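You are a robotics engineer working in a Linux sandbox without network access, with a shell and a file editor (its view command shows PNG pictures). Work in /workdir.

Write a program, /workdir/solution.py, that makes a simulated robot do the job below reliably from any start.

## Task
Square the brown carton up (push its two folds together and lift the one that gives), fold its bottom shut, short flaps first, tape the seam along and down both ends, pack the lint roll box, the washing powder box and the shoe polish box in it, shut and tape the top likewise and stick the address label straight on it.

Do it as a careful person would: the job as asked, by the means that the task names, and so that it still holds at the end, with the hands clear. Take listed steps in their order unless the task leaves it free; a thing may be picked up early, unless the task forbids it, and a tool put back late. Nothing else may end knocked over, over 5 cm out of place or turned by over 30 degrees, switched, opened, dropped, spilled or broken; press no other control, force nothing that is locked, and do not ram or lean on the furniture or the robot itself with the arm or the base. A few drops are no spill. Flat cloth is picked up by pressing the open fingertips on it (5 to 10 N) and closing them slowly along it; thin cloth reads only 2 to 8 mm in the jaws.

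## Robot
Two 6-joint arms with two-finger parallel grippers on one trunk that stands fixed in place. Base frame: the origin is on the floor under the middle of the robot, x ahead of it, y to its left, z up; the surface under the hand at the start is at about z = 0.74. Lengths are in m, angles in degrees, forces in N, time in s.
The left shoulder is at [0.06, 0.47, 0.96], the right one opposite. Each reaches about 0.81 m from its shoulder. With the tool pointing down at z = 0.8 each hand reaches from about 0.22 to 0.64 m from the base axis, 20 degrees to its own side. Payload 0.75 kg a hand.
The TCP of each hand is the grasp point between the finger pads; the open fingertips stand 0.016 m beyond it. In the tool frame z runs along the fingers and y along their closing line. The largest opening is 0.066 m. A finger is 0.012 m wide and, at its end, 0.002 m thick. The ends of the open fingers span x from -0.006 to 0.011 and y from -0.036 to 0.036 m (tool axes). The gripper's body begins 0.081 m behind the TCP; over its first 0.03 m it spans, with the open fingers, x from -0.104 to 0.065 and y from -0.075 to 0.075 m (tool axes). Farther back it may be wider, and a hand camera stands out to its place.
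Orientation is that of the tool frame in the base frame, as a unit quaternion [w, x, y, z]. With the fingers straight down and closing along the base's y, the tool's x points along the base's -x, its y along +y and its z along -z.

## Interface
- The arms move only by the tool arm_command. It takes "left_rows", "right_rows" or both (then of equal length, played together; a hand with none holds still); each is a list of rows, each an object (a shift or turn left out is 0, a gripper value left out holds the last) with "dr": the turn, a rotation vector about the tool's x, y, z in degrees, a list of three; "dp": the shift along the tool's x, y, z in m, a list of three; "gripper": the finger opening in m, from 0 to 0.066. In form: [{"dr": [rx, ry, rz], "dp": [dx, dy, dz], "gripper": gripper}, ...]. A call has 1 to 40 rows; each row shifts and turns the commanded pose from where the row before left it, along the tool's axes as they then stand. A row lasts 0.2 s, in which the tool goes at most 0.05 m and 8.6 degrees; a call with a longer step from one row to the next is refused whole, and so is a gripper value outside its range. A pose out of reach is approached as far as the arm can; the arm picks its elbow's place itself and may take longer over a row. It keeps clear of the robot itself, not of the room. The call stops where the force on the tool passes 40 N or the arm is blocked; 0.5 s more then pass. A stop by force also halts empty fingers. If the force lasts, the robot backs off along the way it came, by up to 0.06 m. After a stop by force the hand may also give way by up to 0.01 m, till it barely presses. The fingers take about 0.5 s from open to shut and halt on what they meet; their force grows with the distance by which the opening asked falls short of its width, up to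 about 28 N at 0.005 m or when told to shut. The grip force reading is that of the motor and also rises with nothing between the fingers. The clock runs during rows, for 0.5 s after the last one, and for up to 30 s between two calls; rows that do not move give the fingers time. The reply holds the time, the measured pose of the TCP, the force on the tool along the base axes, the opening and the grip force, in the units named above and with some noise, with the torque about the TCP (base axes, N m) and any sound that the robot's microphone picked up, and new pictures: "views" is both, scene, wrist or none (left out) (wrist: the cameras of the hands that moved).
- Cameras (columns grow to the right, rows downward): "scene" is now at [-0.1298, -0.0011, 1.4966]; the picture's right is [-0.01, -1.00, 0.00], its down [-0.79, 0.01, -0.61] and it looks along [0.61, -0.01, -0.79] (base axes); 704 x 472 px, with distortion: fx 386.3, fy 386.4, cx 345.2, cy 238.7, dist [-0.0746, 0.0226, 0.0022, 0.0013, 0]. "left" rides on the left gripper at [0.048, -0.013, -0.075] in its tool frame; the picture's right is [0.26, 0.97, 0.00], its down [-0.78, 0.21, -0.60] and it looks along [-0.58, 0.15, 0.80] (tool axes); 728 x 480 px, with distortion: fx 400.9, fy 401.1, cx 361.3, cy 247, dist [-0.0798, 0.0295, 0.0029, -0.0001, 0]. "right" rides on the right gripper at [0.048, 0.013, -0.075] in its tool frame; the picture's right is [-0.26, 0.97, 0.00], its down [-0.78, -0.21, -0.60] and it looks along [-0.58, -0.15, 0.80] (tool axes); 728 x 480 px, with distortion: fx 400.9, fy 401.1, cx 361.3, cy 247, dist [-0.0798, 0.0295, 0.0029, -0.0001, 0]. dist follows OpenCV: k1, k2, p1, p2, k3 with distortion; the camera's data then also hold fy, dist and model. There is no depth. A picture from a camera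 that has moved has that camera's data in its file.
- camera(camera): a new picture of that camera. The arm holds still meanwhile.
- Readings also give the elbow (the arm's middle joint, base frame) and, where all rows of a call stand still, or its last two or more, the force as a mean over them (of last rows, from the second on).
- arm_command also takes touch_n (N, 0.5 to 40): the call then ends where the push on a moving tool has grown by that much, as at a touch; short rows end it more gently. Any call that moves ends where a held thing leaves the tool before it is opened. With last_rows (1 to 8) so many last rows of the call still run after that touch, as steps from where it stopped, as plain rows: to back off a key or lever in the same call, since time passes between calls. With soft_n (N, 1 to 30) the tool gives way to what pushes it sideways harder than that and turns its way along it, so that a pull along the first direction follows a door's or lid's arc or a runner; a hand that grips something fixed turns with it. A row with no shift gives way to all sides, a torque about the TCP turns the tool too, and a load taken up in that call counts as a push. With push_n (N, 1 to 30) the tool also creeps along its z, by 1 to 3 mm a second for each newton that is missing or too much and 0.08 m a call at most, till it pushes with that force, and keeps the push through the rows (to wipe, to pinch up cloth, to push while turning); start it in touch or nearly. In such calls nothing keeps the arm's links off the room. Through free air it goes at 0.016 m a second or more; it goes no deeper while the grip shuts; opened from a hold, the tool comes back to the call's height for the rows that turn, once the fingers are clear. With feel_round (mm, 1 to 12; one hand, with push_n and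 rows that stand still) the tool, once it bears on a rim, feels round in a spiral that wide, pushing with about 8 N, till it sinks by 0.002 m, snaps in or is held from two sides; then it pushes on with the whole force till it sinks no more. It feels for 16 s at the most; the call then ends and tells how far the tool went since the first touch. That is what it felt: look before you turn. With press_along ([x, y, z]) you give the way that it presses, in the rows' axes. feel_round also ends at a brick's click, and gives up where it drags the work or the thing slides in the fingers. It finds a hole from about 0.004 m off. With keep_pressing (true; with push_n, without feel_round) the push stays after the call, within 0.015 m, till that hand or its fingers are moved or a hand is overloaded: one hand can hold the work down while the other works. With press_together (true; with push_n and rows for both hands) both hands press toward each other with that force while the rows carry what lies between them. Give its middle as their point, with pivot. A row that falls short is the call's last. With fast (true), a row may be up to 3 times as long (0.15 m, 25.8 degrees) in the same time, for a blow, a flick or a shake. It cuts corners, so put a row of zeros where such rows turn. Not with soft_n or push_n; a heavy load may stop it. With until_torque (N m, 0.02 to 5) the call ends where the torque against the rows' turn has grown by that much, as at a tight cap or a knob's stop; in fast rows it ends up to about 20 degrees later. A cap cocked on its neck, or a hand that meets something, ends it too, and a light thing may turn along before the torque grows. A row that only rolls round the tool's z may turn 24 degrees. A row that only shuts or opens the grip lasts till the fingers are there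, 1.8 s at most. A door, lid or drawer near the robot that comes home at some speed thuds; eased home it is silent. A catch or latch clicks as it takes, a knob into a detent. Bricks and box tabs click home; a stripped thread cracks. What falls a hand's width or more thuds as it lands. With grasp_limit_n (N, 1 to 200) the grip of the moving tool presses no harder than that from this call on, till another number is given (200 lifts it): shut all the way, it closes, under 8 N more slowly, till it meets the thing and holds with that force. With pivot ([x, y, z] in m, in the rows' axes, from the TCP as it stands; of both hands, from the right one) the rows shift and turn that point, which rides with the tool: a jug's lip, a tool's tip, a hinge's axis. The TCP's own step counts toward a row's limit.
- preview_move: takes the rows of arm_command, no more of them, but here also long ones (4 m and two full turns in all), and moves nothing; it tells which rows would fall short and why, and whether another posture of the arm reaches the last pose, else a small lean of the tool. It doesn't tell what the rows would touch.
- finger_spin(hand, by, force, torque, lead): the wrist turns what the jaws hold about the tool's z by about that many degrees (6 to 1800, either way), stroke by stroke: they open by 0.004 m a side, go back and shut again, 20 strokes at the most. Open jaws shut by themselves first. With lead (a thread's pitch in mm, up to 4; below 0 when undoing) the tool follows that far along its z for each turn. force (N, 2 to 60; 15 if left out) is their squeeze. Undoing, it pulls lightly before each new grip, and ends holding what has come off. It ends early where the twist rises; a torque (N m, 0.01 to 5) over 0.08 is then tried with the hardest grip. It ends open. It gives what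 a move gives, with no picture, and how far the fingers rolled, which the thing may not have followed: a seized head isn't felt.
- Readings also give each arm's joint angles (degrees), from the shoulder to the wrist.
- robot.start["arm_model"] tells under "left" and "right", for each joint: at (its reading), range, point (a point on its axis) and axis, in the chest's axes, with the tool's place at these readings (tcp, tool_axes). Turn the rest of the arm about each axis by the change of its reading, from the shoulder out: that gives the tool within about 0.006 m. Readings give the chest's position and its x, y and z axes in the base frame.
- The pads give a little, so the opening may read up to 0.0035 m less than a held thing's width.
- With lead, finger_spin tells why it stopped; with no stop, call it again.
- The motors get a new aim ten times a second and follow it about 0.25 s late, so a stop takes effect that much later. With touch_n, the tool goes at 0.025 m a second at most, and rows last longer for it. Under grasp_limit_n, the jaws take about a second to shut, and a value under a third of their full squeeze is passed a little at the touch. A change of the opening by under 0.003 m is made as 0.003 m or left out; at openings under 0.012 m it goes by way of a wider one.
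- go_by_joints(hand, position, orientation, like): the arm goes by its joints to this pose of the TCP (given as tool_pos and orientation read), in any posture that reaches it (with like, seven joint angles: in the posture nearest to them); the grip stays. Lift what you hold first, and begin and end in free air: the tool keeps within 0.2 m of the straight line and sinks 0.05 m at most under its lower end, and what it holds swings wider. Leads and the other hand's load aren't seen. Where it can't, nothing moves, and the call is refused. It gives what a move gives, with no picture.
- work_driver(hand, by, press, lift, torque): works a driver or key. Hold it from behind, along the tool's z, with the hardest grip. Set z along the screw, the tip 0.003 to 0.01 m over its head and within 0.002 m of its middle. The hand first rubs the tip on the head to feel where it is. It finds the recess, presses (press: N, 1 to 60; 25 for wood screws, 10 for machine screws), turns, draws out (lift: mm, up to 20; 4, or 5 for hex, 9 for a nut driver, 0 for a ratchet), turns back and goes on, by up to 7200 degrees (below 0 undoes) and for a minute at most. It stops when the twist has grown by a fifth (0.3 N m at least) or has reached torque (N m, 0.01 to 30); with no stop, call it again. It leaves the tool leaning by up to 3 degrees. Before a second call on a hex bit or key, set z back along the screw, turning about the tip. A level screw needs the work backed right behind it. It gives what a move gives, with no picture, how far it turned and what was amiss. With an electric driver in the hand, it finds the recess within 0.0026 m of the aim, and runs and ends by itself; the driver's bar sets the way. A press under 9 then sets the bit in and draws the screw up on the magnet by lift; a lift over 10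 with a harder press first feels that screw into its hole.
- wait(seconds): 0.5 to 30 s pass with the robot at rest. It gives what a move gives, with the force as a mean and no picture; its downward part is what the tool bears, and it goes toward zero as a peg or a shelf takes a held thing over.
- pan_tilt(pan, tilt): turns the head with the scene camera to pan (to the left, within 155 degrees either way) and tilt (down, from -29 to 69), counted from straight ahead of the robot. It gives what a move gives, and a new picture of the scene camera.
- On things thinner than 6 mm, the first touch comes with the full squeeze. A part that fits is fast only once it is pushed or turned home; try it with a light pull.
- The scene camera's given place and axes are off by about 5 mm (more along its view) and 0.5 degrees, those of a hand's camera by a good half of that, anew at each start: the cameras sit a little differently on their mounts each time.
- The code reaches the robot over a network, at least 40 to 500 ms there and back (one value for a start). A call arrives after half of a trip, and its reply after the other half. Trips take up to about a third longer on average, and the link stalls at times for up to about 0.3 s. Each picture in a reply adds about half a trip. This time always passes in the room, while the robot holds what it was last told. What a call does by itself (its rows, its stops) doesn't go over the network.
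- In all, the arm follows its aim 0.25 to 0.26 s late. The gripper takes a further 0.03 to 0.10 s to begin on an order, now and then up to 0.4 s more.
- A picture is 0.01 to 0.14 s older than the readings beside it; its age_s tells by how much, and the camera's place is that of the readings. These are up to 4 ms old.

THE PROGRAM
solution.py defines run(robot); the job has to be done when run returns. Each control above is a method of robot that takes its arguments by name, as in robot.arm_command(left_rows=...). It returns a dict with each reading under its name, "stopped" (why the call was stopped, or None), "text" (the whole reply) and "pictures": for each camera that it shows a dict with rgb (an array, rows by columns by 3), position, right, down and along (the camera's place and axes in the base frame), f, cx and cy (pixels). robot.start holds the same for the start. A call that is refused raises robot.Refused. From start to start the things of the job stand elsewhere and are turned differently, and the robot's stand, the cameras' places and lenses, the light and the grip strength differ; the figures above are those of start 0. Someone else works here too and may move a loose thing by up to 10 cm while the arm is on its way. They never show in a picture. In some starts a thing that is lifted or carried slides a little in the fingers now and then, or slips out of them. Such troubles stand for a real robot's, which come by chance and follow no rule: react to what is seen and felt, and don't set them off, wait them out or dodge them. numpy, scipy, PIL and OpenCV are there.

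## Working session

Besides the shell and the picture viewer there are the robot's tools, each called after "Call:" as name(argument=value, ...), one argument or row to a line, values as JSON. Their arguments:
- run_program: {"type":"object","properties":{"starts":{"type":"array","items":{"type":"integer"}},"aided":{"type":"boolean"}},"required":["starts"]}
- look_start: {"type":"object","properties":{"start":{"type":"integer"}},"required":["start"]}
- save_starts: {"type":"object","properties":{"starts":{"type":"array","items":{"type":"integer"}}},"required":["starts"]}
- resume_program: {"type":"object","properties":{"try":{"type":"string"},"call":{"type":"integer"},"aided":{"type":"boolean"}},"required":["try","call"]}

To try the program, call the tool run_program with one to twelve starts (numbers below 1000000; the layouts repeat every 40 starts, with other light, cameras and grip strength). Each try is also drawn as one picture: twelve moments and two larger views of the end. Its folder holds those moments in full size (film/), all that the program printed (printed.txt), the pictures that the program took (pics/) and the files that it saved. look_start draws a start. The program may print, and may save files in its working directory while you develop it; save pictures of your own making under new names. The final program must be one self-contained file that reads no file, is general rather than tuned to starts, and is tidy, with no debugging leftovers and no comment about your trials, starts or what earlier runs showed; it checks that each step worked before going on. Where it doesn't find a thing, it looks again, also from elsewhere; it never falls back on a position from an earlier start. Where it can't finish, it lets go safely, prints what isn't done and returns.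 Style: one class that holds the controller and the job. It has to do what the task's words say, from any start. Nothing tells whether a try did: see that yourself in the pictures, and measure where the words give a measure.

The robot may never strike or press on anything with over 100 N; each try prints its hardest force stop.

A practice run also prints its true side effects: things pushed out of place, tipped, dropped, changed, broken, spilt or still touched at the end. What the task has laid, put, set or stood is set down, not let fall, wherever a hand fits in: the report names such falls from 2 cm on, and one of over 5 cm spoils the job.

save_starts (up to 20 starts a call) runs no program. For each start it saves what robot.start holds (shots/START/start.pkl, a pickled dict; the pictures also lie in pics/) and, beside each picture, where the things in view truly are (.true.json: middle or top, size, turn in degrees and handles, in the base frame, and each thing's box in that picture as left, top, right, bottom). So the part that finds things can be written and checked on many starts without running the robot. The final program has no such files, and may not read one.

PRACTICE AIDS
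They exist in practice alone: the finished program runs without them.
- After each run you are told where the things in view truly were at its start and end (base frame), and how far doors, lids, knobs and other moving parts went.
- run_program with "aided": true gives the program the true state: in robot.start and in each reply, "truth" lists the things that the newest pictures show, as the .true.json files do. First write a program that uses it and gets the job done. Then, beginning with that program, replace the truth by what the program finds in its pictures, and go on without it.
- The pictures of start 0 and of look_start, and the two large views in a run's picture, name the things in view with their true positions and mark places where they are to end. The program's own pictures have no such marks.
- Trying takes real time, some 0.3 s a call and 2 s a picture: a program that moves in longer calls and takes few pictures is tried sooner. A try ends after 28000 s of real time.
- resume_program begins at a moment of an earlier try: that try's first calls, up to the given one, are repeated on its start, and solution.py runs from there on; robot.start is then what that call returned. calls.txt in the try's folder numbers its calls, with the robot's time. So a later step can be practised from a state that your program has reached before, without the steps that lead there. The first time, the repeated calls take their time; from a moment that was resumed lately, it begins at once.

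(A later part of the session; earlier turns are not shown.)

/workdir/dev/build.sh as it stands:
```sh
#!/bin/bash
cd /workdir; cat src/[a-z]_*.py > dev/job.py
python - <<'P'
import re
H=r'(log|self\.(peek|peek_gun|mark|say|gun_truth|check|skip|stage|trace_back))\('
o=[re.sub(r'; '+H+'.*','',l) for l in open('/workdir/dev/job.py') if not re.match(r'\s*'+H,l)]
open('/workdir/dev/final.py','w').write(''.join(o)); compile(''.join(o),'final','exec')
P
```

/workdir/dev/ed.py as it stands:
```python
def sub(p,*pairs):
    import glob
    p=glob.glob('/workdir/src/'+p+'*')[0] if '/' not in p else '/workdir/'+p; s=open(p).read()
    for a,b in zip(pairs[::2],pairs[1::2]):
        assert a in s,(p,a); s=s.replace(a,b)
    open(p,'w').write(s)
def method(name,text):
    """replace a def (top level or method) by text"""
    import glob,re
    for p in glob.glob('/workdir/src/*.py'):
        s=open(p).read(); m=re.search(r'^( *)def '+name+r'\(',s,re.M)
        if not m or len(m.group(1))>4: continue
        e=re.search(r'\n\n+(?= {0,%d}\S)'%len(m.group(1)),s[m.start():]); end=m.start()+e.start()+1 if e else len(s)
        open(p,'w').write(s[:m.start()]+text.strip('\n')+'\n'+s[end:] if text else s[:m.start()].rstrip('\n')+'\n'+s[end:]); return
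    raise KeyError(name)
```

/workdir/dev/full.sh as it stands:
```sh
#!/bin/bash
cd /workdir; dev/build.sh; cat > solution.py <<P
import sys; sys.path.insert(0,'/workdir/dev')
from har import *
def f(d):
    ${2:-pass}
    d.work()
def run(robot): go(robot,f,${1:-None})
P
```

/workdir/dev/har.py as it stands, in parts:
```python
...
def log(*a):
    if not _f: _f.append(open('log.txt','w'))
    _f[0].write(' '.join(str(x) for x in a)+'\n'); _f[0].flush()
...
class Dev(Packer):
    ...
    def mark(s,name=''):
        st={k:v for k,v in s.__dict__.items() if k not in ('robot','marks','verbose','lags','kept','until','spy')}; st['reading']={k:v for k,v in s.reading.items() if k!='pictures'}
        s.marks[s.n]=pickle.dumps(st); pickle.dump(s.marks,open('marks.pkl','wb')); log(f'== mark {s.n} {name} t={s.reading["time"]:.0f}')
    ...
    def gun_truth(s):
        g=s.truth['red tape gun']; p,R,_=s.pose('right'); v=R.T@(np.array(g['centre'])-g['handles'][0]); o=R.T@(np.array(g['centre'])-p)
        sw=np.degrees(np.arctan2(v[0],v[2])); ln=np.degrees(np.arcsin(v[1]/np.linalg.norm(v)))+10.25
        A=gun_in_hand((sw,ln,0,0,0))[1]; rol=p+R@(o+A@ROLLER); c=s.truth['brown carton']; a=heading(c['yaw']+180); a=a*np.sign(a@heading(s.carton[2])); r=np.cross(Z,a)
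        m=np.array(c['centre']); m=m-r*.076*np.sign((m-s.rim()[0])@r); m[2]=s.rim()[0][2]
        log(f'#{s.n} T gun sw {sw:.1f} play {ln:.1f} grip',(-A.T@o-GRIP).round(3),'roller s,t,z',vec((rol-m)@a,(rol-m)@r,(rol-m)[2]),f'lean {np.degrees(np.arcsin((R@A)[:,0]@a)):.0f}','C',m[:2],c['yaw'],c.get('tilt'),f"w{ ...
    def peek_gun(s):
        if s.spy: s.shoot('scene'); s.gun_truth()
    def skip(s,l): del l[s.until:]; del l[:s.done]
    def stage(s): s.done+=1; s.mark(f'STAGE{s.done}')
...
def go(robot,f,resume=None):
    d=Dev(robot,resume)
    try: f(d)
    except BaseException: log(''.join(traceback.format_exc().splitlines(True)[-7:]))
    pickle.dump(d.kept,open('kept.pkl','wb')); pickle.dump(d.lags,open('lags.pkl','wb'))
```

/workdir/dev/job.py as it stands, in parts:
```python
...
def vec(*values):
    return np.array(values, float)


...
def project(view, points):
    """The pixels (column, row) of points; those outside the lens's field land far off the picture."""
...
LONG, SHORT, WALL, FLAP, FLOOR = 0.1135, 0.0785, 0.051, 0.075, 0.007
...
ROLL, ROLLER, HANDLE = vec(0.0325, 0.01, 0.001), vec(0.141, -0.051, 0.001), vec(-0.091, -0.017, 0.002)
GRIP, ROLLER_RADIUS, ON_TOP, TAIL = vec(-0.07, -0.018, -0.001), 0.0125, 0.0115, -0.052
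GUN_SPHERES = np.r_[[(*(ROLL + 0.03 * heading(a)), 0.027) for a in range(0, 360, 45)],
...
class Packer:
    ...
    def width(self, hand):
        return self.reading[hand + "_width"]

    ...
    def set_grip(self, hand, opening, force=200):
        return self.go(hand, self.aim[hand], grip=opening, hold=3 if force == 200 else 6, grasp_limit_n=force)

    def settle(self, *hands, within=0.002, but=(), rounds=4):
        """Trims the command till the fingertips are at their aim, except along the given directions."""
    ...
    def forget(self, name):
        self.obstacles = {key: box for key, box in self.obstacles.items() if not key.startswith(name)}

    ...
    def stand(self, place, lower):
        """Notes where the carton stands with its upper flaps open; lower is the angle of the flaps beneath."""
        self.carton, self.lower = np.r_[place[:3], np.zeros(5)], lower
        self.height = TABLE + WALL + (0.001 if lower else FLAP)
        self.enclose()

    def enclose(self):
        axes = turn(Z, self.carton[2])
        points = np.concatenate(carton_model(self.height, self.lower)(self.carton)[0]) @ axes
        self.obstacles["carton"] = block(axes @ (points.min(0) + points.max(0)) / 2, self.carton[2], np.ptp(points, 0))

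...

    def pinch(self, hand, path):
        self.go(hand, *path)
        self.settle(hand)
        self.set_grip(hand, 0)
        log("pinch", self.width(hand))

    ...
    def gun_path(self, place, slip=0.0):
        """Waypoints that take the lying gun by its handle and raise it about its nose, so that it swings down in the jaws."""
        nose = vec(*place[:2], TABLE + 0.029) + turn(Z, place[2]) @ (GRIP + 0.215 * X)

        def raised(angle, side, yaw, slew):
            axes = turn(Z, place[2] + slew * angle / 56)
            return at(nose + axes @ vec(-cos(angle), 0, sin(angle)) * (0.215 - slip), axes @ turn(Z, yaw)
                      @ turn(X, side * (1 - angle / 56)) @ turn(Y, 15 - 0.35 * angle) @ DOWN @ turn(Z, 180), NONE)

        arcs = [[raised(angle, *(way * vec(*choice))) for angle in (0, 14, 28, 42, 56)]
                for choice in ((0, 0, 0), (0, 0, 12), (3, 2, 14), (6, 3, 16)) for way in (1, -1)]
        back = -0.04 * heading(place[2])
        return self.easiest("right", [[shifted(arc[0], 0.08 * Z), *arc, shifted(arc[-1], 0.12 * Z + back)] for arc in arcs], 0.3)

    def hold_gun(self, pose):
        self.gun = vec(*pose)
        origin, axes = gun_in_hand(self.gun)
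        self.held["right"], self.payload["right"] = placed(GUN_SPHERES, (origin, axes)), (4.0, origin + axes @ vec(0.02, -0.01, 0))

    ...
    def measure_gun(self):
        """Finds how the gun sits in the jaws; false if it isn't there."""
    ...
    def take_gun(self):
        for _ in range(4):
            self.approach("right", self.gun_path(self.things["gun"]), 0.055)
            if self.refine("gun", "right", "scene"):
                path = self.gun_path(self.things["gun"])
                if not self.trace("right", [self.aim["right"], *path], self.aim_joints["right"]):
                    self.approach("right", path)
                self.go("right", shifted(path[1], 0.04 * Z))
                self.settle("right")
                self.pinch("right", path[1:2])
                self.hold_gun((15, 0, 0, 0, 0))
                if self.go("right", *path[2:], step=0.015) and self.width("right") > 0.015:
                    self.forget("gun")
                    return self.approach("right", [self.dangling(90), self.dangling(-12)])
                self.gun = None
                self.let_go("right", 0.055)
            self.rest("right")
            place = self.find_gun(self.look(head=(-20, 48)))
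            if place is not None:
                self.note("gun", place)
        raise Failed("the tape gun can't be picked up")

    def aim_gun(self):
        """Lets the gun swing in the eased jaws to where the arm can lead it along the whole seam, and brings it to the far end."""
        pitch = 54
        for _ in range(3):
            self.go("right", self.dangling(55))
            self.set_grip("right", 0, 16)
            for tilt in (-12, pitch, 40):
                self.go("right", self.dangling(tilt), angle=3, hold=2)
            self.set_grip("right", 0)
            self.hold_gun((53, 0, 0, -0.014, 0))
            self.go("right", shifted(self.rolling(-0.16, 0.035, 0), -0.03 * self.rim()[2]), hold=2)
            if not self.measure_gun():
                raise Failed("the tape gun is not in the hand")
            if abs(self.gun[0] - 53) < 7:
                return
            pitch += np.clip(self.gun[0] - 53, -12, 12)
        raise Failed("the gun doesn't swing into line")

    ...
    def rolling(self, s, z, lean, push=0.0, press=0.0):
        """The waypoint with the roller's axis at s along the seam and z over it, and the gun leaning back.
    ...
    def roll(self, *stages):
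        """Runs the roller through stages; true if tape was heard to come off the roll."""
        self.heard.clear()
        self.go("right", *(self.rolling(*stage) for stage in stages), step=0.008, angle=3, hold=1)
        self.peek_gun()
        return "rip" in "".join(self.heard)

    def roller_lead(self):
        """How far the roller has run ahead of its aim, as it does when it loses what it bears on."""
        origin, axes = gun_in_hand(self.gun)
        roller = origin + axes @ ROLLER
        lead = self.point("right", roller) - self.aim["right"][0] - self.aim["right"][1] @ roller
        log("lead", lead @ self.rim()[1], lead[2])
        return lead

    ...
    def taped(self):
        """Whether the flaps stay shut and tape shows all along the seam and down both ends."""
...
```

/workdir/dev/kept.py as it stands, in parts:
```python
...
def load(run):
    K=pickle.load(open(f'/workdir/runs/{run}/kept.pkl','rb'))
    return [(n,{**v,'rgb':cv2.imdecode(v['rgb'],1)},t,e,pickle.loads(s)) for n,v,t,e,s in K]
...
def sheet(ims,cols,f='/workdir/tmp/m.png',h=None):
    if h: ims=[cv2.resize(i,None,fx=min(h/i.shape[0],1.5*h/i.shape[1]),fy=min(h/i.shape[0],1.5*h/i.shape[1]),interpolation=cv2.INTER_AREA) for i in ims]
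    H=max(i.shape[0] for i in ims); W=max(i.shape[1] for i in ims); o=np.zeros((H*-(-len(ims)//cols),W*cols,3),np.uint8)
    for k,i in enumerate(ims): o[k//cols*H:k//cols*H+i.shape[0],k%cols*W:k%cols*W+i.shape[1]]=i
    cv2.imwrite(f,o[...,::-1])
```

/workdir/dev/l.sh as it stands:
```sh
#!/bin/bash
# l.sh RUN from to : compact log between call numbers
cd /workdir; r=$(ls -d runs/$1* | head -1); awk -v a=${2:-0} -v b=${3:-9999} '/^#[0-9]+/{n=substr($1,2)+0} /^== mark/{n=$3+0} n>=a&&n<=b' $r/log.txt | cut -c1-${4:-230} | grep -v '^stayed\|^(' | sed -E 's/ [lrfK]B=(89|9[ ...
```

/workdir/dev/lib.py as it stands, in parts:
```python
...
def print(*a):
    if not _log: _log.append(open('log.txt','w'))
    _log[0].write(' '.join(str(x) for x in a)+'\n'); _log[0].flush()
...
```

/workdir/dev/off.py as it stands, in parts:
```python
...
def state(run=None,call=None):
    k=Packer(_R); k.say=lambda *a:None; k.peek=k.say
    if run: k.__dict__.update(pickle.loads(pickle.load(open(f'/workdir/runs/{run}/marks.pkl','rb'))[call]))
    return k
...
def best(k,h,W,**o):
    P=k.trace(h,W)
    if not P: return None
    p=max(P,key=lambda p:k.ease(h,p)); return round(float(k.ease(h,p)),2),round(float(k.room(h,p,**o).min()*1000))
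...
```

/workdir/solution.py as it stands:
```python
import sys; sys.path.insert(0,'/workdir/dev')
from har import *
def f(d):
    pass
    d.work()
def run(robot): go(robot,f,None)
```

```bash
cd /workdir/dev; cat > tp.py <<'E'
"""tape pictures: tp.py RUN... -> for each taped() check the scene crop and hand view"""
from off import *
import glob
ims=[]
for a in sys.argv[1:]:
    a,_,lim=a.partition(':')
    run=glob.glob(f'/workdir/runs/{a}*')[0].split('/')[-1]; K=load(run); c=0
    for i,(n,v,t,e,s) in enumerate(K):
        if v['camera']=='right' and s[0] is not None and s[0][6]==90 and K[i-1][1]['camera']=='scene' and np.linalg.norm(v['place'][:2]-s[0][:2])<.33 and v['place'][1]>-.36 and K[i-2][1]['camera']=='scene' and K[i-1][0]-K[i-2][0]==1 and K[i-2][0]-K[i-3][0]==1:
            c+=1
            if lim and str(c) not in lim: continue
            w=K[i-1][1]; r=70; u=np.clip(project(w,vec(*s[0][:2],.87)).astype(int),r,(704-r,472-r))
            im=cv2.resize(w['rgb'][u[1]-r:u[1]+r,u[0]-r:u[0]+r],(300,300),interpolation=cv2.INTER_CUBIC); cv2.putText(im,f'{run} {n}',(3,14),0,.5,(0,255,255))
            ims.append(np.hstack([im,cv2.resize(v['rgb'][:,64:-64],(375,300),interpolation=cv2.INTER_AREA)]))
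sheet(ims,2)
E
python tp.py 134_start7/:12 134_start42:12 134_start79:14 2>&1 | tail -3; cd ..; dev/l.sh 134_start42 540 600 150 | sed 's/C \[.*\] -4. 90//; s/grip \[[^]]*\]//; s/T gun //'
```

```text
    K=pickle.load(open(f'/workdir/runs/{run}/kept.pkl','rb'))
                  ~~~~^^^^^^^^^^^^^^^^^^^^^^^^^^^^^^^^^^^^^^
FileNotFoundError: [Errno 2] No such file or directory: '/workdir/runs/log.txt/kept.pkl'
#544 sw 58 play -.2   [-.17 -.012 .044] lean -2  w0.021 e [-1 -1 0]
== mark 544 ready t=918
#545 T KT=2 C[.34 -.2 .866] y-44 fT=3 rB=98
#547 sw 58 play -.5   [-.172 -.007 .034] lean 12  w0.021 e [-1 -1 -3]
gun [59 .17 .766 -.01 -. ] .502
#549 sw 58 play -.1   [-.171 -.005 .034] lean 13  w0.021 e [0 0 -2]
#551 sw 58 play -.5   [-.168 -.005 -.046] lean 17  w0.021 e [-1 1 -3]
#554 sw 57 play -10   [-.128 -.008 -.053] lean 16  w0.024 e [3 -6 1]
lead .011 .002
#556 sw 58 play -12   [-.129 -.003 -.019] lean 13  w0.025 e [3 -8 5]
#558 sw 56 play -13   [-.129 -.011 -.061] lean 13  w0.025 e [4 -7 1]
lead .012 .001
#559 heard: rip
#560 sw 57 play -15   [-.13 -.009 -.027] lean 11  w0.026 e [4 -8 5]
lead .018 .001
#562 sw 57 play -14   [-.128 -.008 -.012] lean 11  w0.026 e [3 -9 5]
lead .018 .001
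#564 sw 57 play -14   [-.13 -.01 -.006] lean 11  w0.026 e [3 -9 5]
lead .017 .000
#566 sw 56 play -12   [-.119 -.014 .007] lean 13  w0.025 e [3 -10 
lead .018 .004
#568 sw 54 play -.8   [-.069 -.02 .032] lean 25  w0.021 e [7 -16 2
lead .027 .006
#569 heard: snap rip
#570 sw 55 play 2.1   [-.078 -.016 .012] lean 21  w0.022 e [0 -1 1]
lead .002 .000
#571 heard: rip
#572 sw 57 play 5.9   [-.016 -. .011] lean 24  w0.023 e [1 2 9]
== mark 572 half t=949
gun [57 5.116 -.924 -.018 -.003] .397
#574 sw 57 play 5.4   [-.017 .001 .01 ] lean 24  w0.023 e [1 2 9]
#581 heard: rip
#583 sw 57 play -.1   [.097 .007 .011] lean -48  w0.021 e [5 -1 12]
== mark 583 edge t=975
lead .014 -.020
#585 sw 58 play .4   [.102 .007 .01 ] lean -51  w0.021 e [2 2 7]
lead .005 -.011
#586 heard: snap rip
#587 sw 57 play -.1   [.121 .001 .002] lean -76  w0.021 e [8 1 -6]
#588 heard: snap
#589 sw 57 play .8   [.086 .002 .017] lean -81  w0.021 e [-16 8 -1]
#591 sw 57 play -.1   [.084 .001 .011] lean -86  w0.021 e [-16 6 -4]
#592 heard: rip
#593 sw 61 play -11   [.091 .006 .012] lean -57  w0.024 e [-4 1 -9]
#594 heard: rip snap
#600 T KT=2 C[.34 -.2 .866] y-44 fT=2 gun:[.438 -.393 .772] y-9 t1 rB=98
carton [.39 -.146 136 -2.765 ] .316
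```

```bash
cd /workdir/dev; sed -i "s/run=glob.glob(f'\/workdir\/runs\/{a}\*')\[0\].split('\/')\[-1\]/run=a/" tp.py; python tp.py 134_start7:12 134_start42:12 134_start79:14 2>&1 | tail -3
```

```text
  File "/workdir/dev/kept.py", line 31, in sheet
    H=max(i.shape[0] for i in ims); W=max(i.shape[1] for i in ims); o=np.zeros((H*-(-len(ims)//cols),W*cols,3),np.uint8)
ValueError: max() iterable argument is empty
```

View /workdir/tmp/m.png

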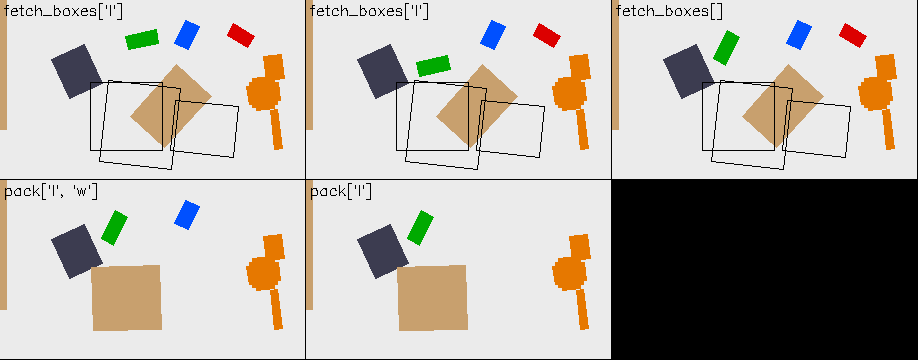

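```bash
cd /workdir/dev; cat > tp.py <<'E'
"""tape pictures: tp.py RUN[:nums]... -> for each taped() check the scene crop and hand view"""
from off import *
import re
ims=[]
for a in sys.argv[1:]:
    run,_,lim=a.partition(':'); K=load(run)
    for c,m in enumerate(re.findall(r'#(\d+) [^\n]*\ntape \[',open(f'/workdir/runs/{run}/log.txt').read())):
        if lim and str(c+1) not in lim: continue
        i=next(i for i,k in enumerate(K) if k[0]>int(m) and k[1]['camera']=='right'); n,v,t,e,s=K[i]
        w=K[i-1][1]; r=70; u=np.clip(project(w,vec(*s[0][:2],.87)).astype(int),r,(704-r,472-r))
        im=cv2.resize(w['rgb'][u[1]-r:u[1]+r,u[0]-r:u[0]+r],(300,300),interpolation=cv2.INTER_CUBIC); cv2.putText(im,f'{run} {n}',(3,14),0,.5,(0,255,255))
        ims.append(np.hstack([im,cv2.resize(v['rgb'][:,64:-64],(375,300),interpolation=cv2.INTER_AREA)]))
sheet(ims,2)
E
python tp.py 134_start7:12 134_start42:12 134_start79:14 2>&1 | tail -3
```

```text
(no output)
```

View /workdir/tmp/m.png

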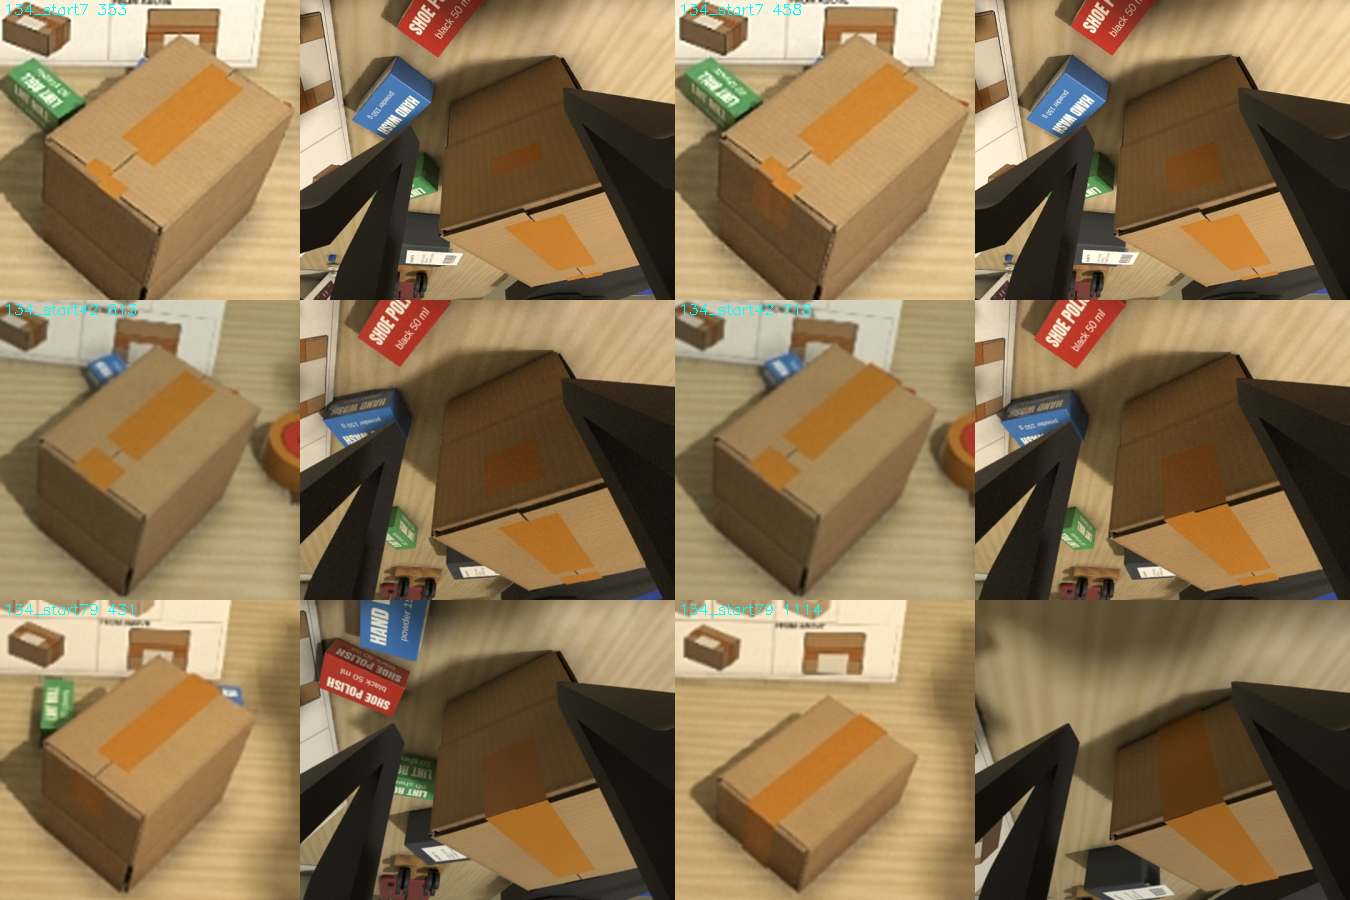

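```bash
cd /workdir; cat > dev/g.sh <<'E'
#!/bin/bash
/workdir/dev/l.sh $1 $2 $3 170 | sed -E 's/C \[[^]]*\] -?[0-9]+ (90|0|None)//; s/grip \[[^]]*\]//; s/T gun //; s/w0\.0/w/; s/ e \[.*//; s/  +/ /g; s/lean/l/; s/play/p/; s/heard: //' | awk '/^#[0-9]+ sw/{printf "\n"} {printf "%s | ",$0}'; echo
E
chmod +x dev/g.sh; dev/g.sh 134_start44 440 490; dev/g.sh 134_start79 365 420;  dev/g.sh 134_start72 285 340
```

```text
#458 sw 48 p .1 [-.174 -.046 .038] l -2 w21 | == mark 458 ready t=857 | #459 T C[.332 -.209 .866] y-39 fT=4 lw=87 rB=99 | 
#461 sw 49 p .1 [-.167 .002 .037] l 14 w21 | gun [49 -1.969 -1.466 -.015 .001] .322 | 
#463 sw 49 p .1 [-.167 .002 .037] l 14 w21 | 
#465 sw 48 p .2 [-.159 .004 -.044] l 20 w21 | #470 rip | 
#471 sw 50 p -10 [-.13 .007 -.045] l 16 w25 | lead .005 .006 | 
#473 sw 51 p -11 [-.13 .01 -.009] l 15 w25 | 
#475 sw 48 p -13 [-.13 . -.054] l 14 w26 | lead .005 .005 | 
#477 sw 49 p -14 [-.129 .002 -.017] l 13 w27 | 
#479 sw 50 p -15 [-.131 .002 -.062] l 13 w27 | lead .010 .006 | 
#481 sw 50 p -15 [-.129 .006 -.024] l 12 w27 | Stopped: the tape doesn't take on the far end. Not done: tape the bottom turn it over pack the boxes fold the top tape the top stick the label on | tape_far_end < lay_tape < tape < work | #482 T box:[.306 .182 .763] y-85 t0 box:[.548 -.322 .758] y-38 t0 box:[.601 -.138 .76] y112 t0 C[.327 -.207 .866] y-41 fT=3 gun: | == mark 482 FAILED t=895 | #483 snap | #488 T C[.328 -.207 .866] y-41 fT=3 gun:[.451 -.459 .788] y-8 t16 lw=87 rB=99 | 

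#370 sw 56 p -.3 [-.168 -.019 .044] l -2 w21 | == mark 370 ready t=617 | #371 T C[.332 -.202 .866] y-44 rB=98 | 
#373 sw 56 p -.0 [-.169 -.004 .033] l 13 w21 | gun [58 2.989 .634 -.008 .001] .515 | 
#375 sw 56 p -.0 [-.169 -.004 .033] l 13 w21 | 
#377 sw 56 p -.0 [-.171 -.007 -.053] l 15 w21 | #379 rip | 
#380 sw 56 p -5.6 [-.127 .001 -.055] l 17 w22 | lead .004 -.001 | #381 rip | 
#382 sw 56 p -6.3 [-.125 -.001 -.016] l 15 w23 | lead .009 -.001 | 
#384 sw 56 p -6.5 [-.125 -.002 -. ] l 15 w23 | lead .013 .001 | #385 rip | 
#386 sw 56 p -3.6 [-.104 -.005 .013] l 20 w22 | lead .023 .005 | #387 rip | 
#388 sw 57 p .8 [-.091 -.001 .011] l 17 w21 | lead .003 .002 | #389 rip | 
#390 sw 57 p 1.2 [-.042 .003 .011] l 17 w21 | == mark 390 half t=640 | gun [58 1.877 -.424 -.012 . ] .442 | 
#392 sw 57 p 1.2 [-.042 .003 .011] l 17 w21 | #399 rip | 
#401 sw 58 p -.1 [.107 .006 .011] l -46 w21 | == mark 401 edge t=666 | lead .007 -.010 | 
#403 sw 58 p .6 [.12 .006 .004] l -47 w21 | lead .008 -.008 | 
#405 sw 58 p .2 [.128 .005 -.02 ] l -71 w21 | #406 snap rip | 
#407 sw 60 p 5.9 [.126 .008 -.019] l -70 w23 | #408 rip | 
#409 sw 60 p 7.5 [.127 .011 -.045] l -70 w23 | 
#411 sw 60 p 7.4 [.188 .01 -.058] l -29 w23 | #412 snap | #418 T C[.332 -.201 .866] y-45 gun:[.465 -.495 .77] y-14 t3 rB=98 | carton [.385 -.146 135 -1.747 ] .348 | 

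#292 sw 53 p -.5 [-.17 -.03 .041] l -2 w21 | == mark 292 ready t=542 | #293 T C[.325 -.188 .866] y-41 rB=98 | 
#295 sw 52 p .2 [-.164 -.004 .037] l 14 w21 | gun [53 -1.227 .778 -.014 -.002] .486 | 
#297 sw 52 p .1 [-.164 -.004 .037] l 14 w21 | 
#299 sw 53 p -.3 [-.156 -.002 -.042] l 19 w21 | #301 rip | 
#302 sw 52 p -8.2 [-.129 -.001 -.048] l 17 w23 | lead -.003 -.001 | #303 rip | 
#304 sw 52 p -8.3 [-.128 -. -.008] l 17 w23 | lead .006 -.000 | #305 rip | 
#306 sw 52 p -2.3 [-.093 -.003 .021] l 25 w21 | lead .023 .004 | #307 rip | 
#308 sw 52 p -.2 [-.084 .001 .011] l 19 w21 | lead -.001 -.007 | #309 rip | 
#310 sw 52 p .3 [-.034 .005 .01 ] l 19 w21 | == mark 310 half t=567 | gun [52 .401 .423 -.016 -.003] .395 | 
#312 sw 52 p .3 [-.034 .005 .01 ] l 19 w21 | #319 rip | 
#321 sw 53 p .6 [.105 .008 .011] l -45 w21 | == mark 321 edge t=594 | lead .002 -.008 | 
#323 sw 53 p 1.0 [.124 .009 -.001] l -45 w21 | lead .009 -.013 | 
#325 sw 53 p 1.0 [.129 .007 -.025] l -62 w21 | #326 rip | 
#327 sw 54 p 6.2 [.125 .011 -.022] l -63 w22 | #328 rip | 
#329 sw 54 p 7.5 [.124 .011 -.048] l -63 w23 | 
#331 sw 53 p 7.4 [.191 .01 -.058] l -28 w23 | #332 snap | #338 T C[.324 -.185 .866] y-41 gun:[.42 -.484 .77] y16 t1 rB=98 | carton [.376 -.126 139 -2.788 ] .306 | 
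```

```bash
cd /workdir/dev && python - <<'E'
from ed import *
sub('c_','vec(-0.07, -0.018, -0.001)','vec(-0.05, -0.018, -0.008)')
sub('i_','(GRIP + 0.215 * X)','(GRIP + 0.195 * X)','(0.215 - slip)','(0.195 - slip)',
'''                self.pinch("right", path[1:2])
                self.hold_gun((15, 0, 0, 0, 0))
                if self.go("right", *path[2:], step=0.015) and self.width("right") > 0.015:
''','''                self.pinch("right", path[1:2], 15)
                self.hold_gun((25, 0, 0, 0, 0)); self.peek_gun()
                if self.go("right", *path[2:], step=0.015) and self.width("right") > 0.015:
                    self.set_grip("right", 0); self.peek_gun()
''','''self.set_grip("right", 0, 16)''','''self.set_grip("right", 0, 11)''','''angle=3, hold=2)
            self.set_grip("right", 0)''','''angle=3, hold=2); self.peek_gun()
            self.set_grip("right", 0)''')
sub('h_','def pinch(self, hand, path):','def pinch(self, hand, path, force=200):','''        self.set_grip(hand, 0)
        log("pinch"''','''        self.set_grip(hand, 0, force)
        log("pinch"''')
sub('dev/har.py','''f"w{s.width('right')}",''','''f"w{s.width('right')} N{s.reading['right_finger_force']:.0f}",''')
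E
cd ..; dev/full.sh "('134_start44',428)" "d.until=5; d.taped=lambda f=d.taped: f() or True"
```

```text
(no output)
```

Call:
resume_program(
  try="134_start44",
  call=428,
  aided=true,
)

```text
start 44: the program ran to its end; ended at 891 s after 50 calls; force stops 1, the hardest at 50 N; side effects: post carton back bottom is still touched; post carton front bottom is still touched; picture: runs/135_start44/film.png
truly, at the start (base frame, m): lint roll box middle [0.339, 0.14, 0.763], turned -41.0 degrees; brown carton inside top [0.266, -0.085, 0.818], turned -95.0 degrees; washing powder box middle [0.515, -0.089, 0.76], turned 51.0 degrees; shoe polish box middle [0.523, -0.299, 0.758], turned -10.0 degrees; address label middle [0.465, 0.137, 0.815], turned -71.0 degrees; label feeder middle [0.49, 0.146, 0.777], turned -71.0 degrees; brown carton left top flap middle [0.398, -0.061, 0.748], turned to 0.0 degrees (shut 90.0, open 0.0); brown carton left wall middle [0.313, -0.054, 0.748], turned to 2.0 degrees (shut 90.0, open 0.0); brown carton back top flap middle [0.386, -0.245, 0.751], turned to 0.0 degrees (shut 90.0, open 0.0); twin castor middle [0.455, 0.382, 0.784], turned -90.0 degrees; brown carton back wall middle [0.297, -0.238, 0.751], turned to 178.0 degrees (shut 90.0, open 0.0); brown carton front top flap middle [0.399, -0.096, 0.742], turned to 0.0 degrees (shut 90.0, open 0.0); brown carton left bottom flap middle [0.228, -0.046, 0.748], turned to 0.0 degrees (shut 90.0, open 0.0); twin castor middle [0.535, 0.382, 0.784], turned -90.0 degrees; brown carton back bottom flap middle [0.209, -0.231, 0.751], turned to 0.0 degrees (shut 90.0, open 0.0); red tape gun middle [0.373, -0.442, 0.769], turned -1.0 degrees
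truly, at the end (base frame, m): brown carton middle [0.332, -0.209, 0.866], turned -39.0 degrees; lint roll box middle [0.306, 0.182, 0.763], turned -85.0 degrees; brown carton inside top [0.381, -0.149, 0.911], turned -39.0 degrees; shoe polish box middle [0.541, -0.317, 0.758], turned -45.0 degrees; address label middle [0.465, 0.137, 0.815], turned -71.0 degrees; brown carton left bottom flap middle [0.326, -0.106, 0.913], turned to 89.6 degrees (shut 90.0, open 0.0); brown carton left wall middle [0.298, -0.08, 0.866], turned to 87.4 degrees (shut 90.0, open 0.0); brown carton front bottom flap middle [0.357, -0.179, 0.919], turned to 86.4 degrees (shut 90.0, open 0.0); brown carton back bottom flap middle [0.411, -0.124, 0.92], turned to 84.9 degrees (shut 90.0, open 0.0); brown carton back wall middle [0.435, -0.094, 0.866], turned to 92.6 degrees (shut 90.0, open 0.0); brown carton left top flap middle [0.297, -0.08, 0.782], turned to -0.6 degrees (shut 90.0, open 0.0); brown carton front top flap middle [0.334, -0.207, 0.778], turned to 3.8 degrees (shut 90.0, open 0.0); label feeder middle [0.49, 0.146, 0.777], turned -71.0 degrees; red tape gun middle [0.659, -0.529, 0.769], turned 127.0 degrees; leaflet middle [0.748, -0.208, 0.873], turned -93.0 degrees
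truly, parts that move: brown carton left top flap turns from 90 (shut) to 0 (open) degrees: 0 at the start, -0.6 to 0 on the way, -0.6 at the end; brown carton left wall turns from 90 (shut) to 0 (open) degrees: 2 at the start, 2 to 131.4 on the way, 87.4 at the end; brown carton back top flap turns from 90 (shut) to 0 (open) degrees: 0 at the start, -1.3 to 7 on the way, 0.4 at the end; brown carton back wall turns from 90 (shut) to 0 (open) degrees: 178 at the start, 48.6 to 178 on the way, 92.6 at the end; brown carton front top flap turns from 90 (shut) to 0 (open) degrees: 0 at the start, -3.3 to 5.1 on the way, 3.8 at the end; brown carton left bottom flap turns from 90 (shut) to 0 (open) degrees: 0 at the start, -13.7 to 101.1 on the way, 89.6 at the end; brown carton back bottom flap turns from 90 (shut) to 0 (open) degrees: 0 at the start, -25.1 to 90.3 on the way, 84.9 at the end; brown carton front bottom flap turns from 90 (shut) to 0 (open) degrees: 0 at the start, -1.5 to 90.6 on the way, 86.4 at the end
```

```bash
cd /workdir; sed -i 's/s\/grip \\\[\[^\]\]\*\\\]\/\/; /s\/grip \/\/; /' dev/g.sh; dev/g.sh 135 428 600
```

```text
#446 r [.33 -.459 .753] e[-4 0 -5] F[-2 -1 3] w54 stopped in row 2 (right hand): the force on the tool passed its limit at 50  | pinch .022 | 
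#448 sw 105 p -1.4 [.008 .004 .006] [-.321 .182 -.143] l -51 w22 N14 | 
#451 sw 39 p -.4 [-.007 .004 .002] [-.322 .203 -.009] l -41 w21 N20 | 
#457 sw 80 p -.0 [-.005 .001 .001] [-.21 .123 -.004] l 0 w22 N10 | 
#459 sw 40 p .4 [-.013 .001 -.004] [-.207 .215 -.022] l 1 w22 N10 | 
#461 sw 40 p .0 [-.012 .001 -.004] [-.21 .165 -.023] l 0 w22 N10 | gun [41 1.544 -.046 -.019 .001] .303 | 
#465 sw 40 p .4 [-.012 -.001 -.004] [-.172 -.078 .039] l -1 w21 N20 | 
#469 sw 82 p .1 [-.01 . .001] [-.209 .128 -.01 ] l 0 w22 N10 | 
#471 sw 51 p .2 [-.017 .001 -.003] [-.208 .212 -.023] l 0 w22 N11 | 
#473 sw 52 p -.2 [-.017 .001 -.003] [-.208 .206 -.025] l 0 w22 N10 | #475 thud stopped in row 4 (right hand): the held thing left the tool; the co | gun [56 -3.564 3.844 -.005 -.008] .135 | 
#477 sw -51 p 96 [.259 .123 -.339] [-.321 .183 -.169] l 83 w N14 | Stopped: the tape gun is not in the hand. Not done: tape the bottom | aim_gun < tape < work | #478 T KB=85 box:[.306 .182 .763] y-85 t0 box:[.541 -.317 .758] y-45 t0 box:[.601 -.138 .76] y112 t0 C[.332 -.209 .866] y-39 fB=86 fT=4 gun: |  File "/workdir/dev/har.py" line 65 in trace_back |  def trace_back(s): log(' < '.join(f.name for f in traceback.extract_tb(sys.exc_info()[2])[::-1])); s.peek(*GOODS,'address label','red tape gun'); s.mark('FAILED') |  ~~~~~~^^^^^^^^^^ |  File "/workdir/dev/har.py" line 21 in mark |  s.marks[s.n]=pickle.dumps(st); pickle.dump(s.marks,open('marks.pkl','wb')); log(f'== mark {s.n} {name} t={s.reading["time"]:.0f}') |  ~~~~~~~~~~~~^^^^ | AttributeError: Can't get local object 'f.<locals>.<lambda>' |  | 
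```

```bash
cd /workdir/dev && python - <<'E'
from ed import *
sub('c_','vec(-0.05, -0.018, -0.008)','vec(-0.05, -0.018, -0.004)')
sub('i_','pitch = 54','pitch = 48','for tilt in (-12, pitch, 40)','for tilt in (-12, pitch, 38)')
sub('dev/har.py',"    def skip(s,l)","    once=0\n    def taped(s): return super().taped() or s.once\n    def skip(s,l)","'until','spy')","'until','spy','once')")
E
cd ..; grep -A2 '^47[3-6]' runs/135_start44/calls.txt | cut -c1-300 | head; grep '#475' runs/135_start44/log.txt;  dev/full.sh "('134_start44',428)" "d.until=5; d.once=1"
```

```text
473 885.2 s camera
474 887.1 s arm_command
475 889.2 s arm_command
476 889.6 s camera
477 890.2 s camera
478 891.1 s camera
#475 r [ 0.491 -0.38   1.11 ] e[ 80 147  38] F[-1  0  0] w0.000 q[ -7  -6 100  48  62 -72] heard: thud stopped in row 4 (right hand): the held thing left the tool; the commanded pose is now the measured one
```

Call:
resume_program(
  try="134_start44",
  call=428,
  aided=true,
)

```text
start 44: the program ran to its end; ended at 1011 s after 107 calls; force stops 0; side effects: none; picture: runs/136_start44/film.png
truly, at the start (base frame, m): lint roll box middle [0.339, 0.14, 0.763], turned -41.0 degrees; brown carton inside top [0.266, -0.085, 0.818], turned -95.0 degrees; washing powder box middle [0.515, -0.089, 0.76], turned 51.0 degrees; shoe polish box middle [0.523, -0.299, 0.758], turned -10.0 degrees; address label middle [0.465, 0.137, 0.815], turned -71.0 degrees; label feeder middle [0.49, 0.146, 0.777], turned -71.0 degrees; brown carton left top flap middle [0.398, -0.061, 0.748], turned to 0.0 degrees (shut 90.0, open 0.0); brown carton left wall middle [0.313, -0.054, 0.748], turned to 2.0 degrees (shut 90.0, open 0.0); brown carton back top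 flap middle [0.386, -0.245, 0.751], turned to 0.0 degrees (shut 90.0, open 0.0); twin castor middle [0.455, 0.382, 0.784], turned -90.0 degrees; brown carton back wall middle [0.297, -0.238, 0.751], turned to 178.0 degrees (shut 90.0, open 0.0); brown carton front top flap middle [0.399, -0.096, 0.742], turned to 0.0 degrees (shut 90.0, open 0.0); brown carton left bottom flap middle [0.228, -0.046, 0.748], turned to 0.0 degrees (shut 90.0, open 0.0); twin castor middle [0.535, 0.382, 0.784], turned -90.0 degrees; brown carton back bottom flap middle [0.209, -0.231, 0.751], turned to 0.0 degrees (shut 90.0, open 0.0); red tape gun middle [0.373, -0.442, 0.769], turned -1.0 degrees
truly, at the end (base frame, m): brown carton middle [0.335, -0.205, 0.866], turned -38.0 degrees; lint roll box middle [0.306, 0.182, 0.763], turned -85.0 degrees; brown carton inside top [0.382, -0.144, 0.911], turned -38.0 degrees; washing powder box middle [0.601, -0.138, 0.76], turned 112.0 degrees; shoe polish box middle [0.548, -0.322, 0.758], turned -38.0 degrees; address label middle [0.465, 0.137, 0.815], turned -71.0 degrees; twin castor middle [0.455, 0.459, 0.784], turned -90.0 degrees; red tape gun middle [0.37, -0.451, 0.769], turned -4.0 degrees; twin castor middle [0.455, 0.382, 0.784], turned -90.0 degrees; twin castor middle [0.535, 0.458, 0.784], turned -90.0 degrees; twin castor middle [0.535, 0.382, 0.784], turned -90.0 degrees; castor block middle [0.495, 0.43, 0.753], turned -90.0 degrees; brown carton front bottom flap middle [0.358, -0.174, 0.917], turned to 90.3 degrees (shut 90.0, open 0.0); brown carton back bottom flap middle [0.41, -0.117, 0.917], turned to 90.3 degrees (shut 90.0, open 0.0); brown carton front top flap middle [0.336, -0.204, 0.778], turned to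 2.1 degrees (shut 90.0, open 0.0)
truly, parts that move: brown carton left top flap turns from 90 (shut) to 0 (open) degrees: 0 at the start, -0.6 to 0 on the way, -0.6 at the end; brown carton left wall turns from 90 (shut) to 0 (open) degrees: 2 at the start, 2 to 87.6 on the way, 87.6 at the end; brown carton back top flap turns from 90 (shut) to 0 (open) degrees: 0 at the start, 0 to 1.3 on the way, 1.3 at the end; brown carton back wall turns from 90 (shut) to 0 (open) degrees: 178 at the start, 92.4 to 178 on the way, 92.4 at the end; brown carton front top flap turns from 90 (shut) to 0 (open) degrees: 0 at the start, 0 to 4.1 on the way, 2.1 at the end; brown carton left bottom flap turns from 90 (shut) to 0 (open) degrees: 0 at the start, 0 to 90 on the way, 90 at the end; brown carton back bottom flap turns from 90 (shut) to 0 (open) degrees: 0 at the start, 0 to 90.3 on the way, 90.3 at the end; brown carton front bottom flap turns from 90 (shut) to 0 (open) degrees: 90.3 at the start, 90.3 to 90.3 on the way, 90.3 at the end
```

```bash
cd /workdir; dev/g.sh 136 428 600
```

```text
#444 sw 106 p -3.2 [.004 .004 .001] [-.32 .183 -.142] l -51 w23 N14 | 
#447 sw 40 p -.3 [-.01 .004 -.003] [-.325 .203 -.007] l -42 w21 N20 | 
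#453 sw 80 p -.3 [-.007 .001 -.003] [-.211 .124 -.006] l -0 w22 N10 | 
#455 sw 46 p .1 [-.015 .001 -.008] [-.209 .213 -.024] l 0 w22 N10 | 
#457 sw 46 p -.1 [-.014 . -.008] [-.209 .179 -.026] l 0 w22 N10 | gun [46 1.453 .982 -.021 -.002] .292 | 
#461 sw 45 p .2 [-.015 -.001 -.009] [-.173 -.055 .034] l -2 w21 N20 | == mark 461 ready t=861 | #462 T KT=3 C[.332 -.209 .866] y-39 fT=4 lw=87 rB=99 | 
#464 sw 46 p .2 [-.015 -.001 -.008] [-.173 -. .034] l 13 w21 N20 | gun [46 -1.924 .047 -.018 -. ] .291 | 
#466 sw 46 p .2 [-.015 -.001 -.008] [-.173 -. .034] l 13 w21 N20 | 
#468 sw 45 p -.1 [-.015 -. -.008] [-.16 .003 -.046] l 20 w21 N20 | #469 rip | 
#470 sw 45 p -9.5 [-.016 -. -.009] [-.13 .003 -.048] l 17 w25 N20 | lead .003 .002 | 
#472 sw 46 p -10 [-.016 -.001 -.008] [-.129 .005 -.011] l 16 w25 N20 | 
#474 sw 41 p -10 [-.02 -.002 -.011] [-.131 -.006 -.053] l 17 w25 N20 | lead .001 .002 | #475 rip | 
#476 sw 42 p -10 [-.019 -.002 -.011] [-.129 -.004 -.016] l 16 w25 N20 | lead .010 .001 | 
#478 sw 40 p -8.0 [-.02 -.001 -.011] [-.124 -.01 .004] l 18 w24 N20 | lead .009 .003 | 
#480 sw 40 p -5.5 [-.021 -.001 -.012] [-.101 -.013 .016] l 22 w23 N20 | lead .023 .006 | 
#482 sw 40 p -5.9 [-.02 -.001 -.013] [-.102 -.014 .02 ] l 21 w23 N20 | lead .023 .004 | 
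#484 sw 40 p -5.6 [-.021 -.001 -.012] [-.102 -.013 .031] l 21 w23 N20 | lead .023 .008 | #485 snap rip | 
#486 sw 44 p 1.7 [-.022 -.001 -.013] [-.08 .007 .011] l 22 w22 N20 | lead .000 -.003 | #487 rip | 
#488 sw 45 p 3.6 [-.021 -.001 -.012] [-.025 .013 .01 ] l 24 w22 N20 | == mark 488 half t=900 | gun [43 -.81 4.535 -.021 -.007] .244 | 
#490 sw 45 p 3.6 [-.021 -.001 -.012] [-.025 .013 .01 ] l 24 w22 N20 | #497 rip | 
#499 sw 46 p -1.1 [-.02 -.002 -.011] [.1 .009 .01 ] l -45 w21 N20 | == mark 499 edge t=927 | lead .005 -.005 | 
#501 sw 46 p 1.9 [-.021 .001 -.012] [.121 .01 .001] l -44 w21 N20 | lead .004 -.002 | 
#503 sw 46 p 1.3 [-.02 -.002 -.012] [.13 .007 -.003] l -43 w21 N20 | lead .008 -.010 | 
#505 sw 46 p 1.1 [-.02 -.002 -.012] [.136 .006 -.03 ] l -66 w21 N19 | 
#507 sw 57 p 10 [-.022 -.001 -.011] [.133 .042 -.044] l -58 w24 N20 | 
#509 sw 61 p 11 [-.022 -. -.011] [.136 .053 -.068] l -56 w24 N20 | #510 snap | 
#511 sw 53 p 8.0 [-.021 -.002 -.011] [.198 .025 -.06 ] l -24 w23 N20 | #518 T KT=3 C[.335 -.205 .866] y-38 fT=2 gun:[.371 -.449 .771] y-4 t5 lw=88 rB=99 | carton [.387 -.144 142 -3.018 ] .381 | #528 T KT=3 C[.335 -.205 .866] y-38 fT=2 lw=88 rB=99 | tape [.95 .95 .05 .6 ] | == mark 533 STAGE5 t=1004 | 
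```

```bash
cd /workdir/dev && export OMP_NUM_THREADS=1 && cat > /tmp/a.py <<'E'
import sys; sys.path.insert(0,'/workdir/dev')
from off import *
k=state('136_start44',461)
for n in GOODS: k.forget(n)
for lower in (0,90):
  for pl in (SHUTTING[0],SHUTTING[-1],vec(.40,-.17,120)):
    k.stand(pl,lower); k.carton[4:]=90; k.enclose(); print('lower',lower,pl)
    for sw in (20,35,53,70):
        k.hold_gun((sw,0,0,-.015,0)); o=[]
        for s,l in ((-.126,5),(-.126,18),(-.126,45),(-.126,65),(-.126,78),(0,0),(.126,-55),(.126,-67),(.126,-75),(.126,-83)):
            b=best(k,'right',[k.rolling(s,z,l) for z in ((-.052,0) if s else (.012,.013))],ignore=['carton'],partner=False); o.append(f'{l}:'+(f'{b[0]:.1f}/{b[1]}' if b else '-'))
        print('  sw',sw,*o)
E
python /tmp/a.py
```

```text
lower 0 [  0.39  -0.14 136.  ]
  sw 20 5:1.0/111 18:0.7/112 45:- 65:- 78:- 0:1.0/173 -55:- -67:- -75:- -83:-
  sw 35 5:1.0/111 18:1.0/112 45:0.9/94 65:- 78:- 0:1.0/173 -55:1.0/75 -67:0.8/46 -75:0.5/36 -83:-
  sw 53 5:1.0/111 18:1.0/112 45:1.0/103 65:1.0/42 78:0.5/29 0:1.0/173 -55:1.0/70 -67:1.0/42 -75:1.0/29 -83:1.0/20
  sw 70 5:1.0/111 18:1.0/112 45:1.0/103 65:1.0/61 78:1.0/33 0:0.4/173 -55:1.0/81 -67:1.0/57 -75:1.0/46 -83:1.0/18
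lower 0 [  0.385  -0.08  141.5  ]
  sw 20 5:- 18:- 45:- 65:- 78:- 0:1.0/164 -55:- -67:- -75:- -83:-
  sw 35 5:1.0/111 18:1.0/112 45:- 65:- 78:- 0:1.0/164 -55:0.4/52 -67:- -75:- -83:-
  sw 53 5:1.0/111 18:1.0/112 45:1.0/92 65:0.8/16 78:- 0:1.0/164 -55:1.0/52 -67:1.0/22 -75:1.0/7 -83:0.7/-2
  sw 70 5:1.0/111 18:1.0/112 45:1.0/92 65:1.0/42 78:0.8/31 0:0.4/164 -55:1.0/69 -67:1.0/42 -75:1.0/29 -83:1.0/18
lower 0 [  0.4   -0.17 120.  ]
  sw 20 5:1.0/111 18:1.0/112 45:1.0/103 65:1.0/61 78:0.4/33 0:1.0/173 -55:- -67:- -75:- -83:-
  sw 35 5:1.0/111 18:1.0/112 45:1.0/103 65:1.0/61 78:1.0/33 0:1.0/173 -55:- -67:- -75:- -83:-
  sw 53 5:1.0/111 18:1.0/112 45:1.0/103 65:1.0/61 78:1.0/33 0:1.0/173 -55:1.0/117 -67:0.6/90 -75:- -83:-
  sw 70 5:0.8/111 18:1.0/112 45:1.0/103 65:1.0/61 78:1.0/33 0:0.6/173 -55:1.0/117 -67:1.0/81 -75:1.0/50 -83:0.8/18
lower 90 [  0.39  -0.14 136.  ]
  sw 20 5:1.0/37 18:1.0/38 45:- 65:- 78:- 0:1.0/101 -55:- -67:- -75:- -83:-
  sw 35 5:1.0/37 18:1.0/38 45:1.0/29 65:- 78:- 0:1.0/101 -55:1.0/43 -67:0.7/25 -75:- -83:-
  sw 53 5:1.0/37 18:1.0/38 45:1.0/29 65:0.7/-13 78:- 0:0.9/101 -55:1.0/43 -67:1.0/16 -75:0.9/-18 -83:0.4/-54
  sw 70 5:1.0/37 18:1.0/38 45:1.0/29 65:1.0/-13 78:0.4/-41 0:0.4/101 -55:1.0/43 -67:1.0/7 -75:1.0/-24 -83:1.0/-56
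lower 90 [  0.385  -0.08  141.5  ]
  sw 20 5:1.0/37 18:0.8/38 45:- 65:- 78:- 0:1.0/101 -55:- -67:- -75:- -83:-
  sw 35 5:1.0/37 18:1.0/38 45:0.6/29 65:- 78:- 0:1.0/101 -55:1.0/43 -67:- -75:- -83:-
  sw 53 5:1.0/37 18:1.0/38 45:1.0/29 65:0.3/-13 78:- 0:0.9/101 -55:1.0/43 -67:1.0/16 -75:0.6/-18 -83:-
  sw 70 5:1.0/37 18:1.0/38 45:1.0/29 65:0.8/-13 78:0.1/-41 0:0.3/101 -55:1.0/43 -67:1.0/7 -75:1.0/-24 -83:0.8/-56
lower 90 [  0.4   -0.17 120.  ]
  sw 20 5:1.0/37 18:1.0/38 45:1.0/29 65:0.7/-13 78:- 0:1.0/101 -55:- -67:- -75:- -83:-
  sw 35 5:1.0/37 18:1.0/38 45:1.0/29 65:1.0/-13 78:0.3/-41 0:1.0/101 -55:- -67:- -75:- -83:-
  sw 53 5:0.8/37 18:1.0/38 45:1.0/29 65:1.0/-13 78:0.8/-41 0:1.0/101 -55:1.0/43 -67:0.4/16 -75:- -83:-
  sw 70 5:0.8/37 18:1.0/38 45:1.0/29 65:1.0/-13 78:1.0/-41 0:0.6/101 -55:1.0/43 -67:1.0/7 -75:0.7/-24 -83:0.2/-55
```

```bash
cd /workdir; cat > dev/x.sh <<'E'
#!/bin/bash
# x.sh "('RUN',call)" < body : experiment wrapper
cd /workdir; dev/build.sh; { echo "import sys; sys.path.insert(0,'/workdir/dev')"; echo "from har import *"; echo "def f(d):"; sed 's/^/    /'; echo "def run(robot): go(robot,f,$1)"; } > solution.py
E
chmod +x dev/x.sh; cd dev; python - <<'E'
from ed import *
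sub('dev/har.py',"N{s.reading['right_finger_force']:.0f}","N{s.reading['right_finger_force']:.0f} F{np.dot(s.reading['right_force'],a):.1f},{s.reading['right_force'][2]:.1f}")
E
cd ..; dev/x.sh "('136_start44',461)" <<'E'
d.roll((-0.16,0.03,15)); d.measure_gun()
w=-LONG-ROLLER_RADIUS; L=25
d.roll((-0.15,-0.095,L)); d.settle('right'); d.roll((w-.01,-0.095,L))
z=-0.095
for push in (1.5,3,4,5,6,7,8):
    log('push',push); d.go('right',d.rolling(w,z,L,push),step=.004); z+=.012; d.roll((w,z,L,push))
d.roll((w-.02,z,L),(w-.02,.03,L),(-.095,.03,5)); d.settle('right'); d.roll((-.095,.02,5)); s=-.095
for press in (0,1,2,3,4.5):
    log('press',press); d.go('right',d.rolling(s,ON_TOP,5,0,press),step=.002); s+=.011; d.roll((s,ON_TOP,5,0,press)); d.roller_lead()
E
```

```text
(no output)
```

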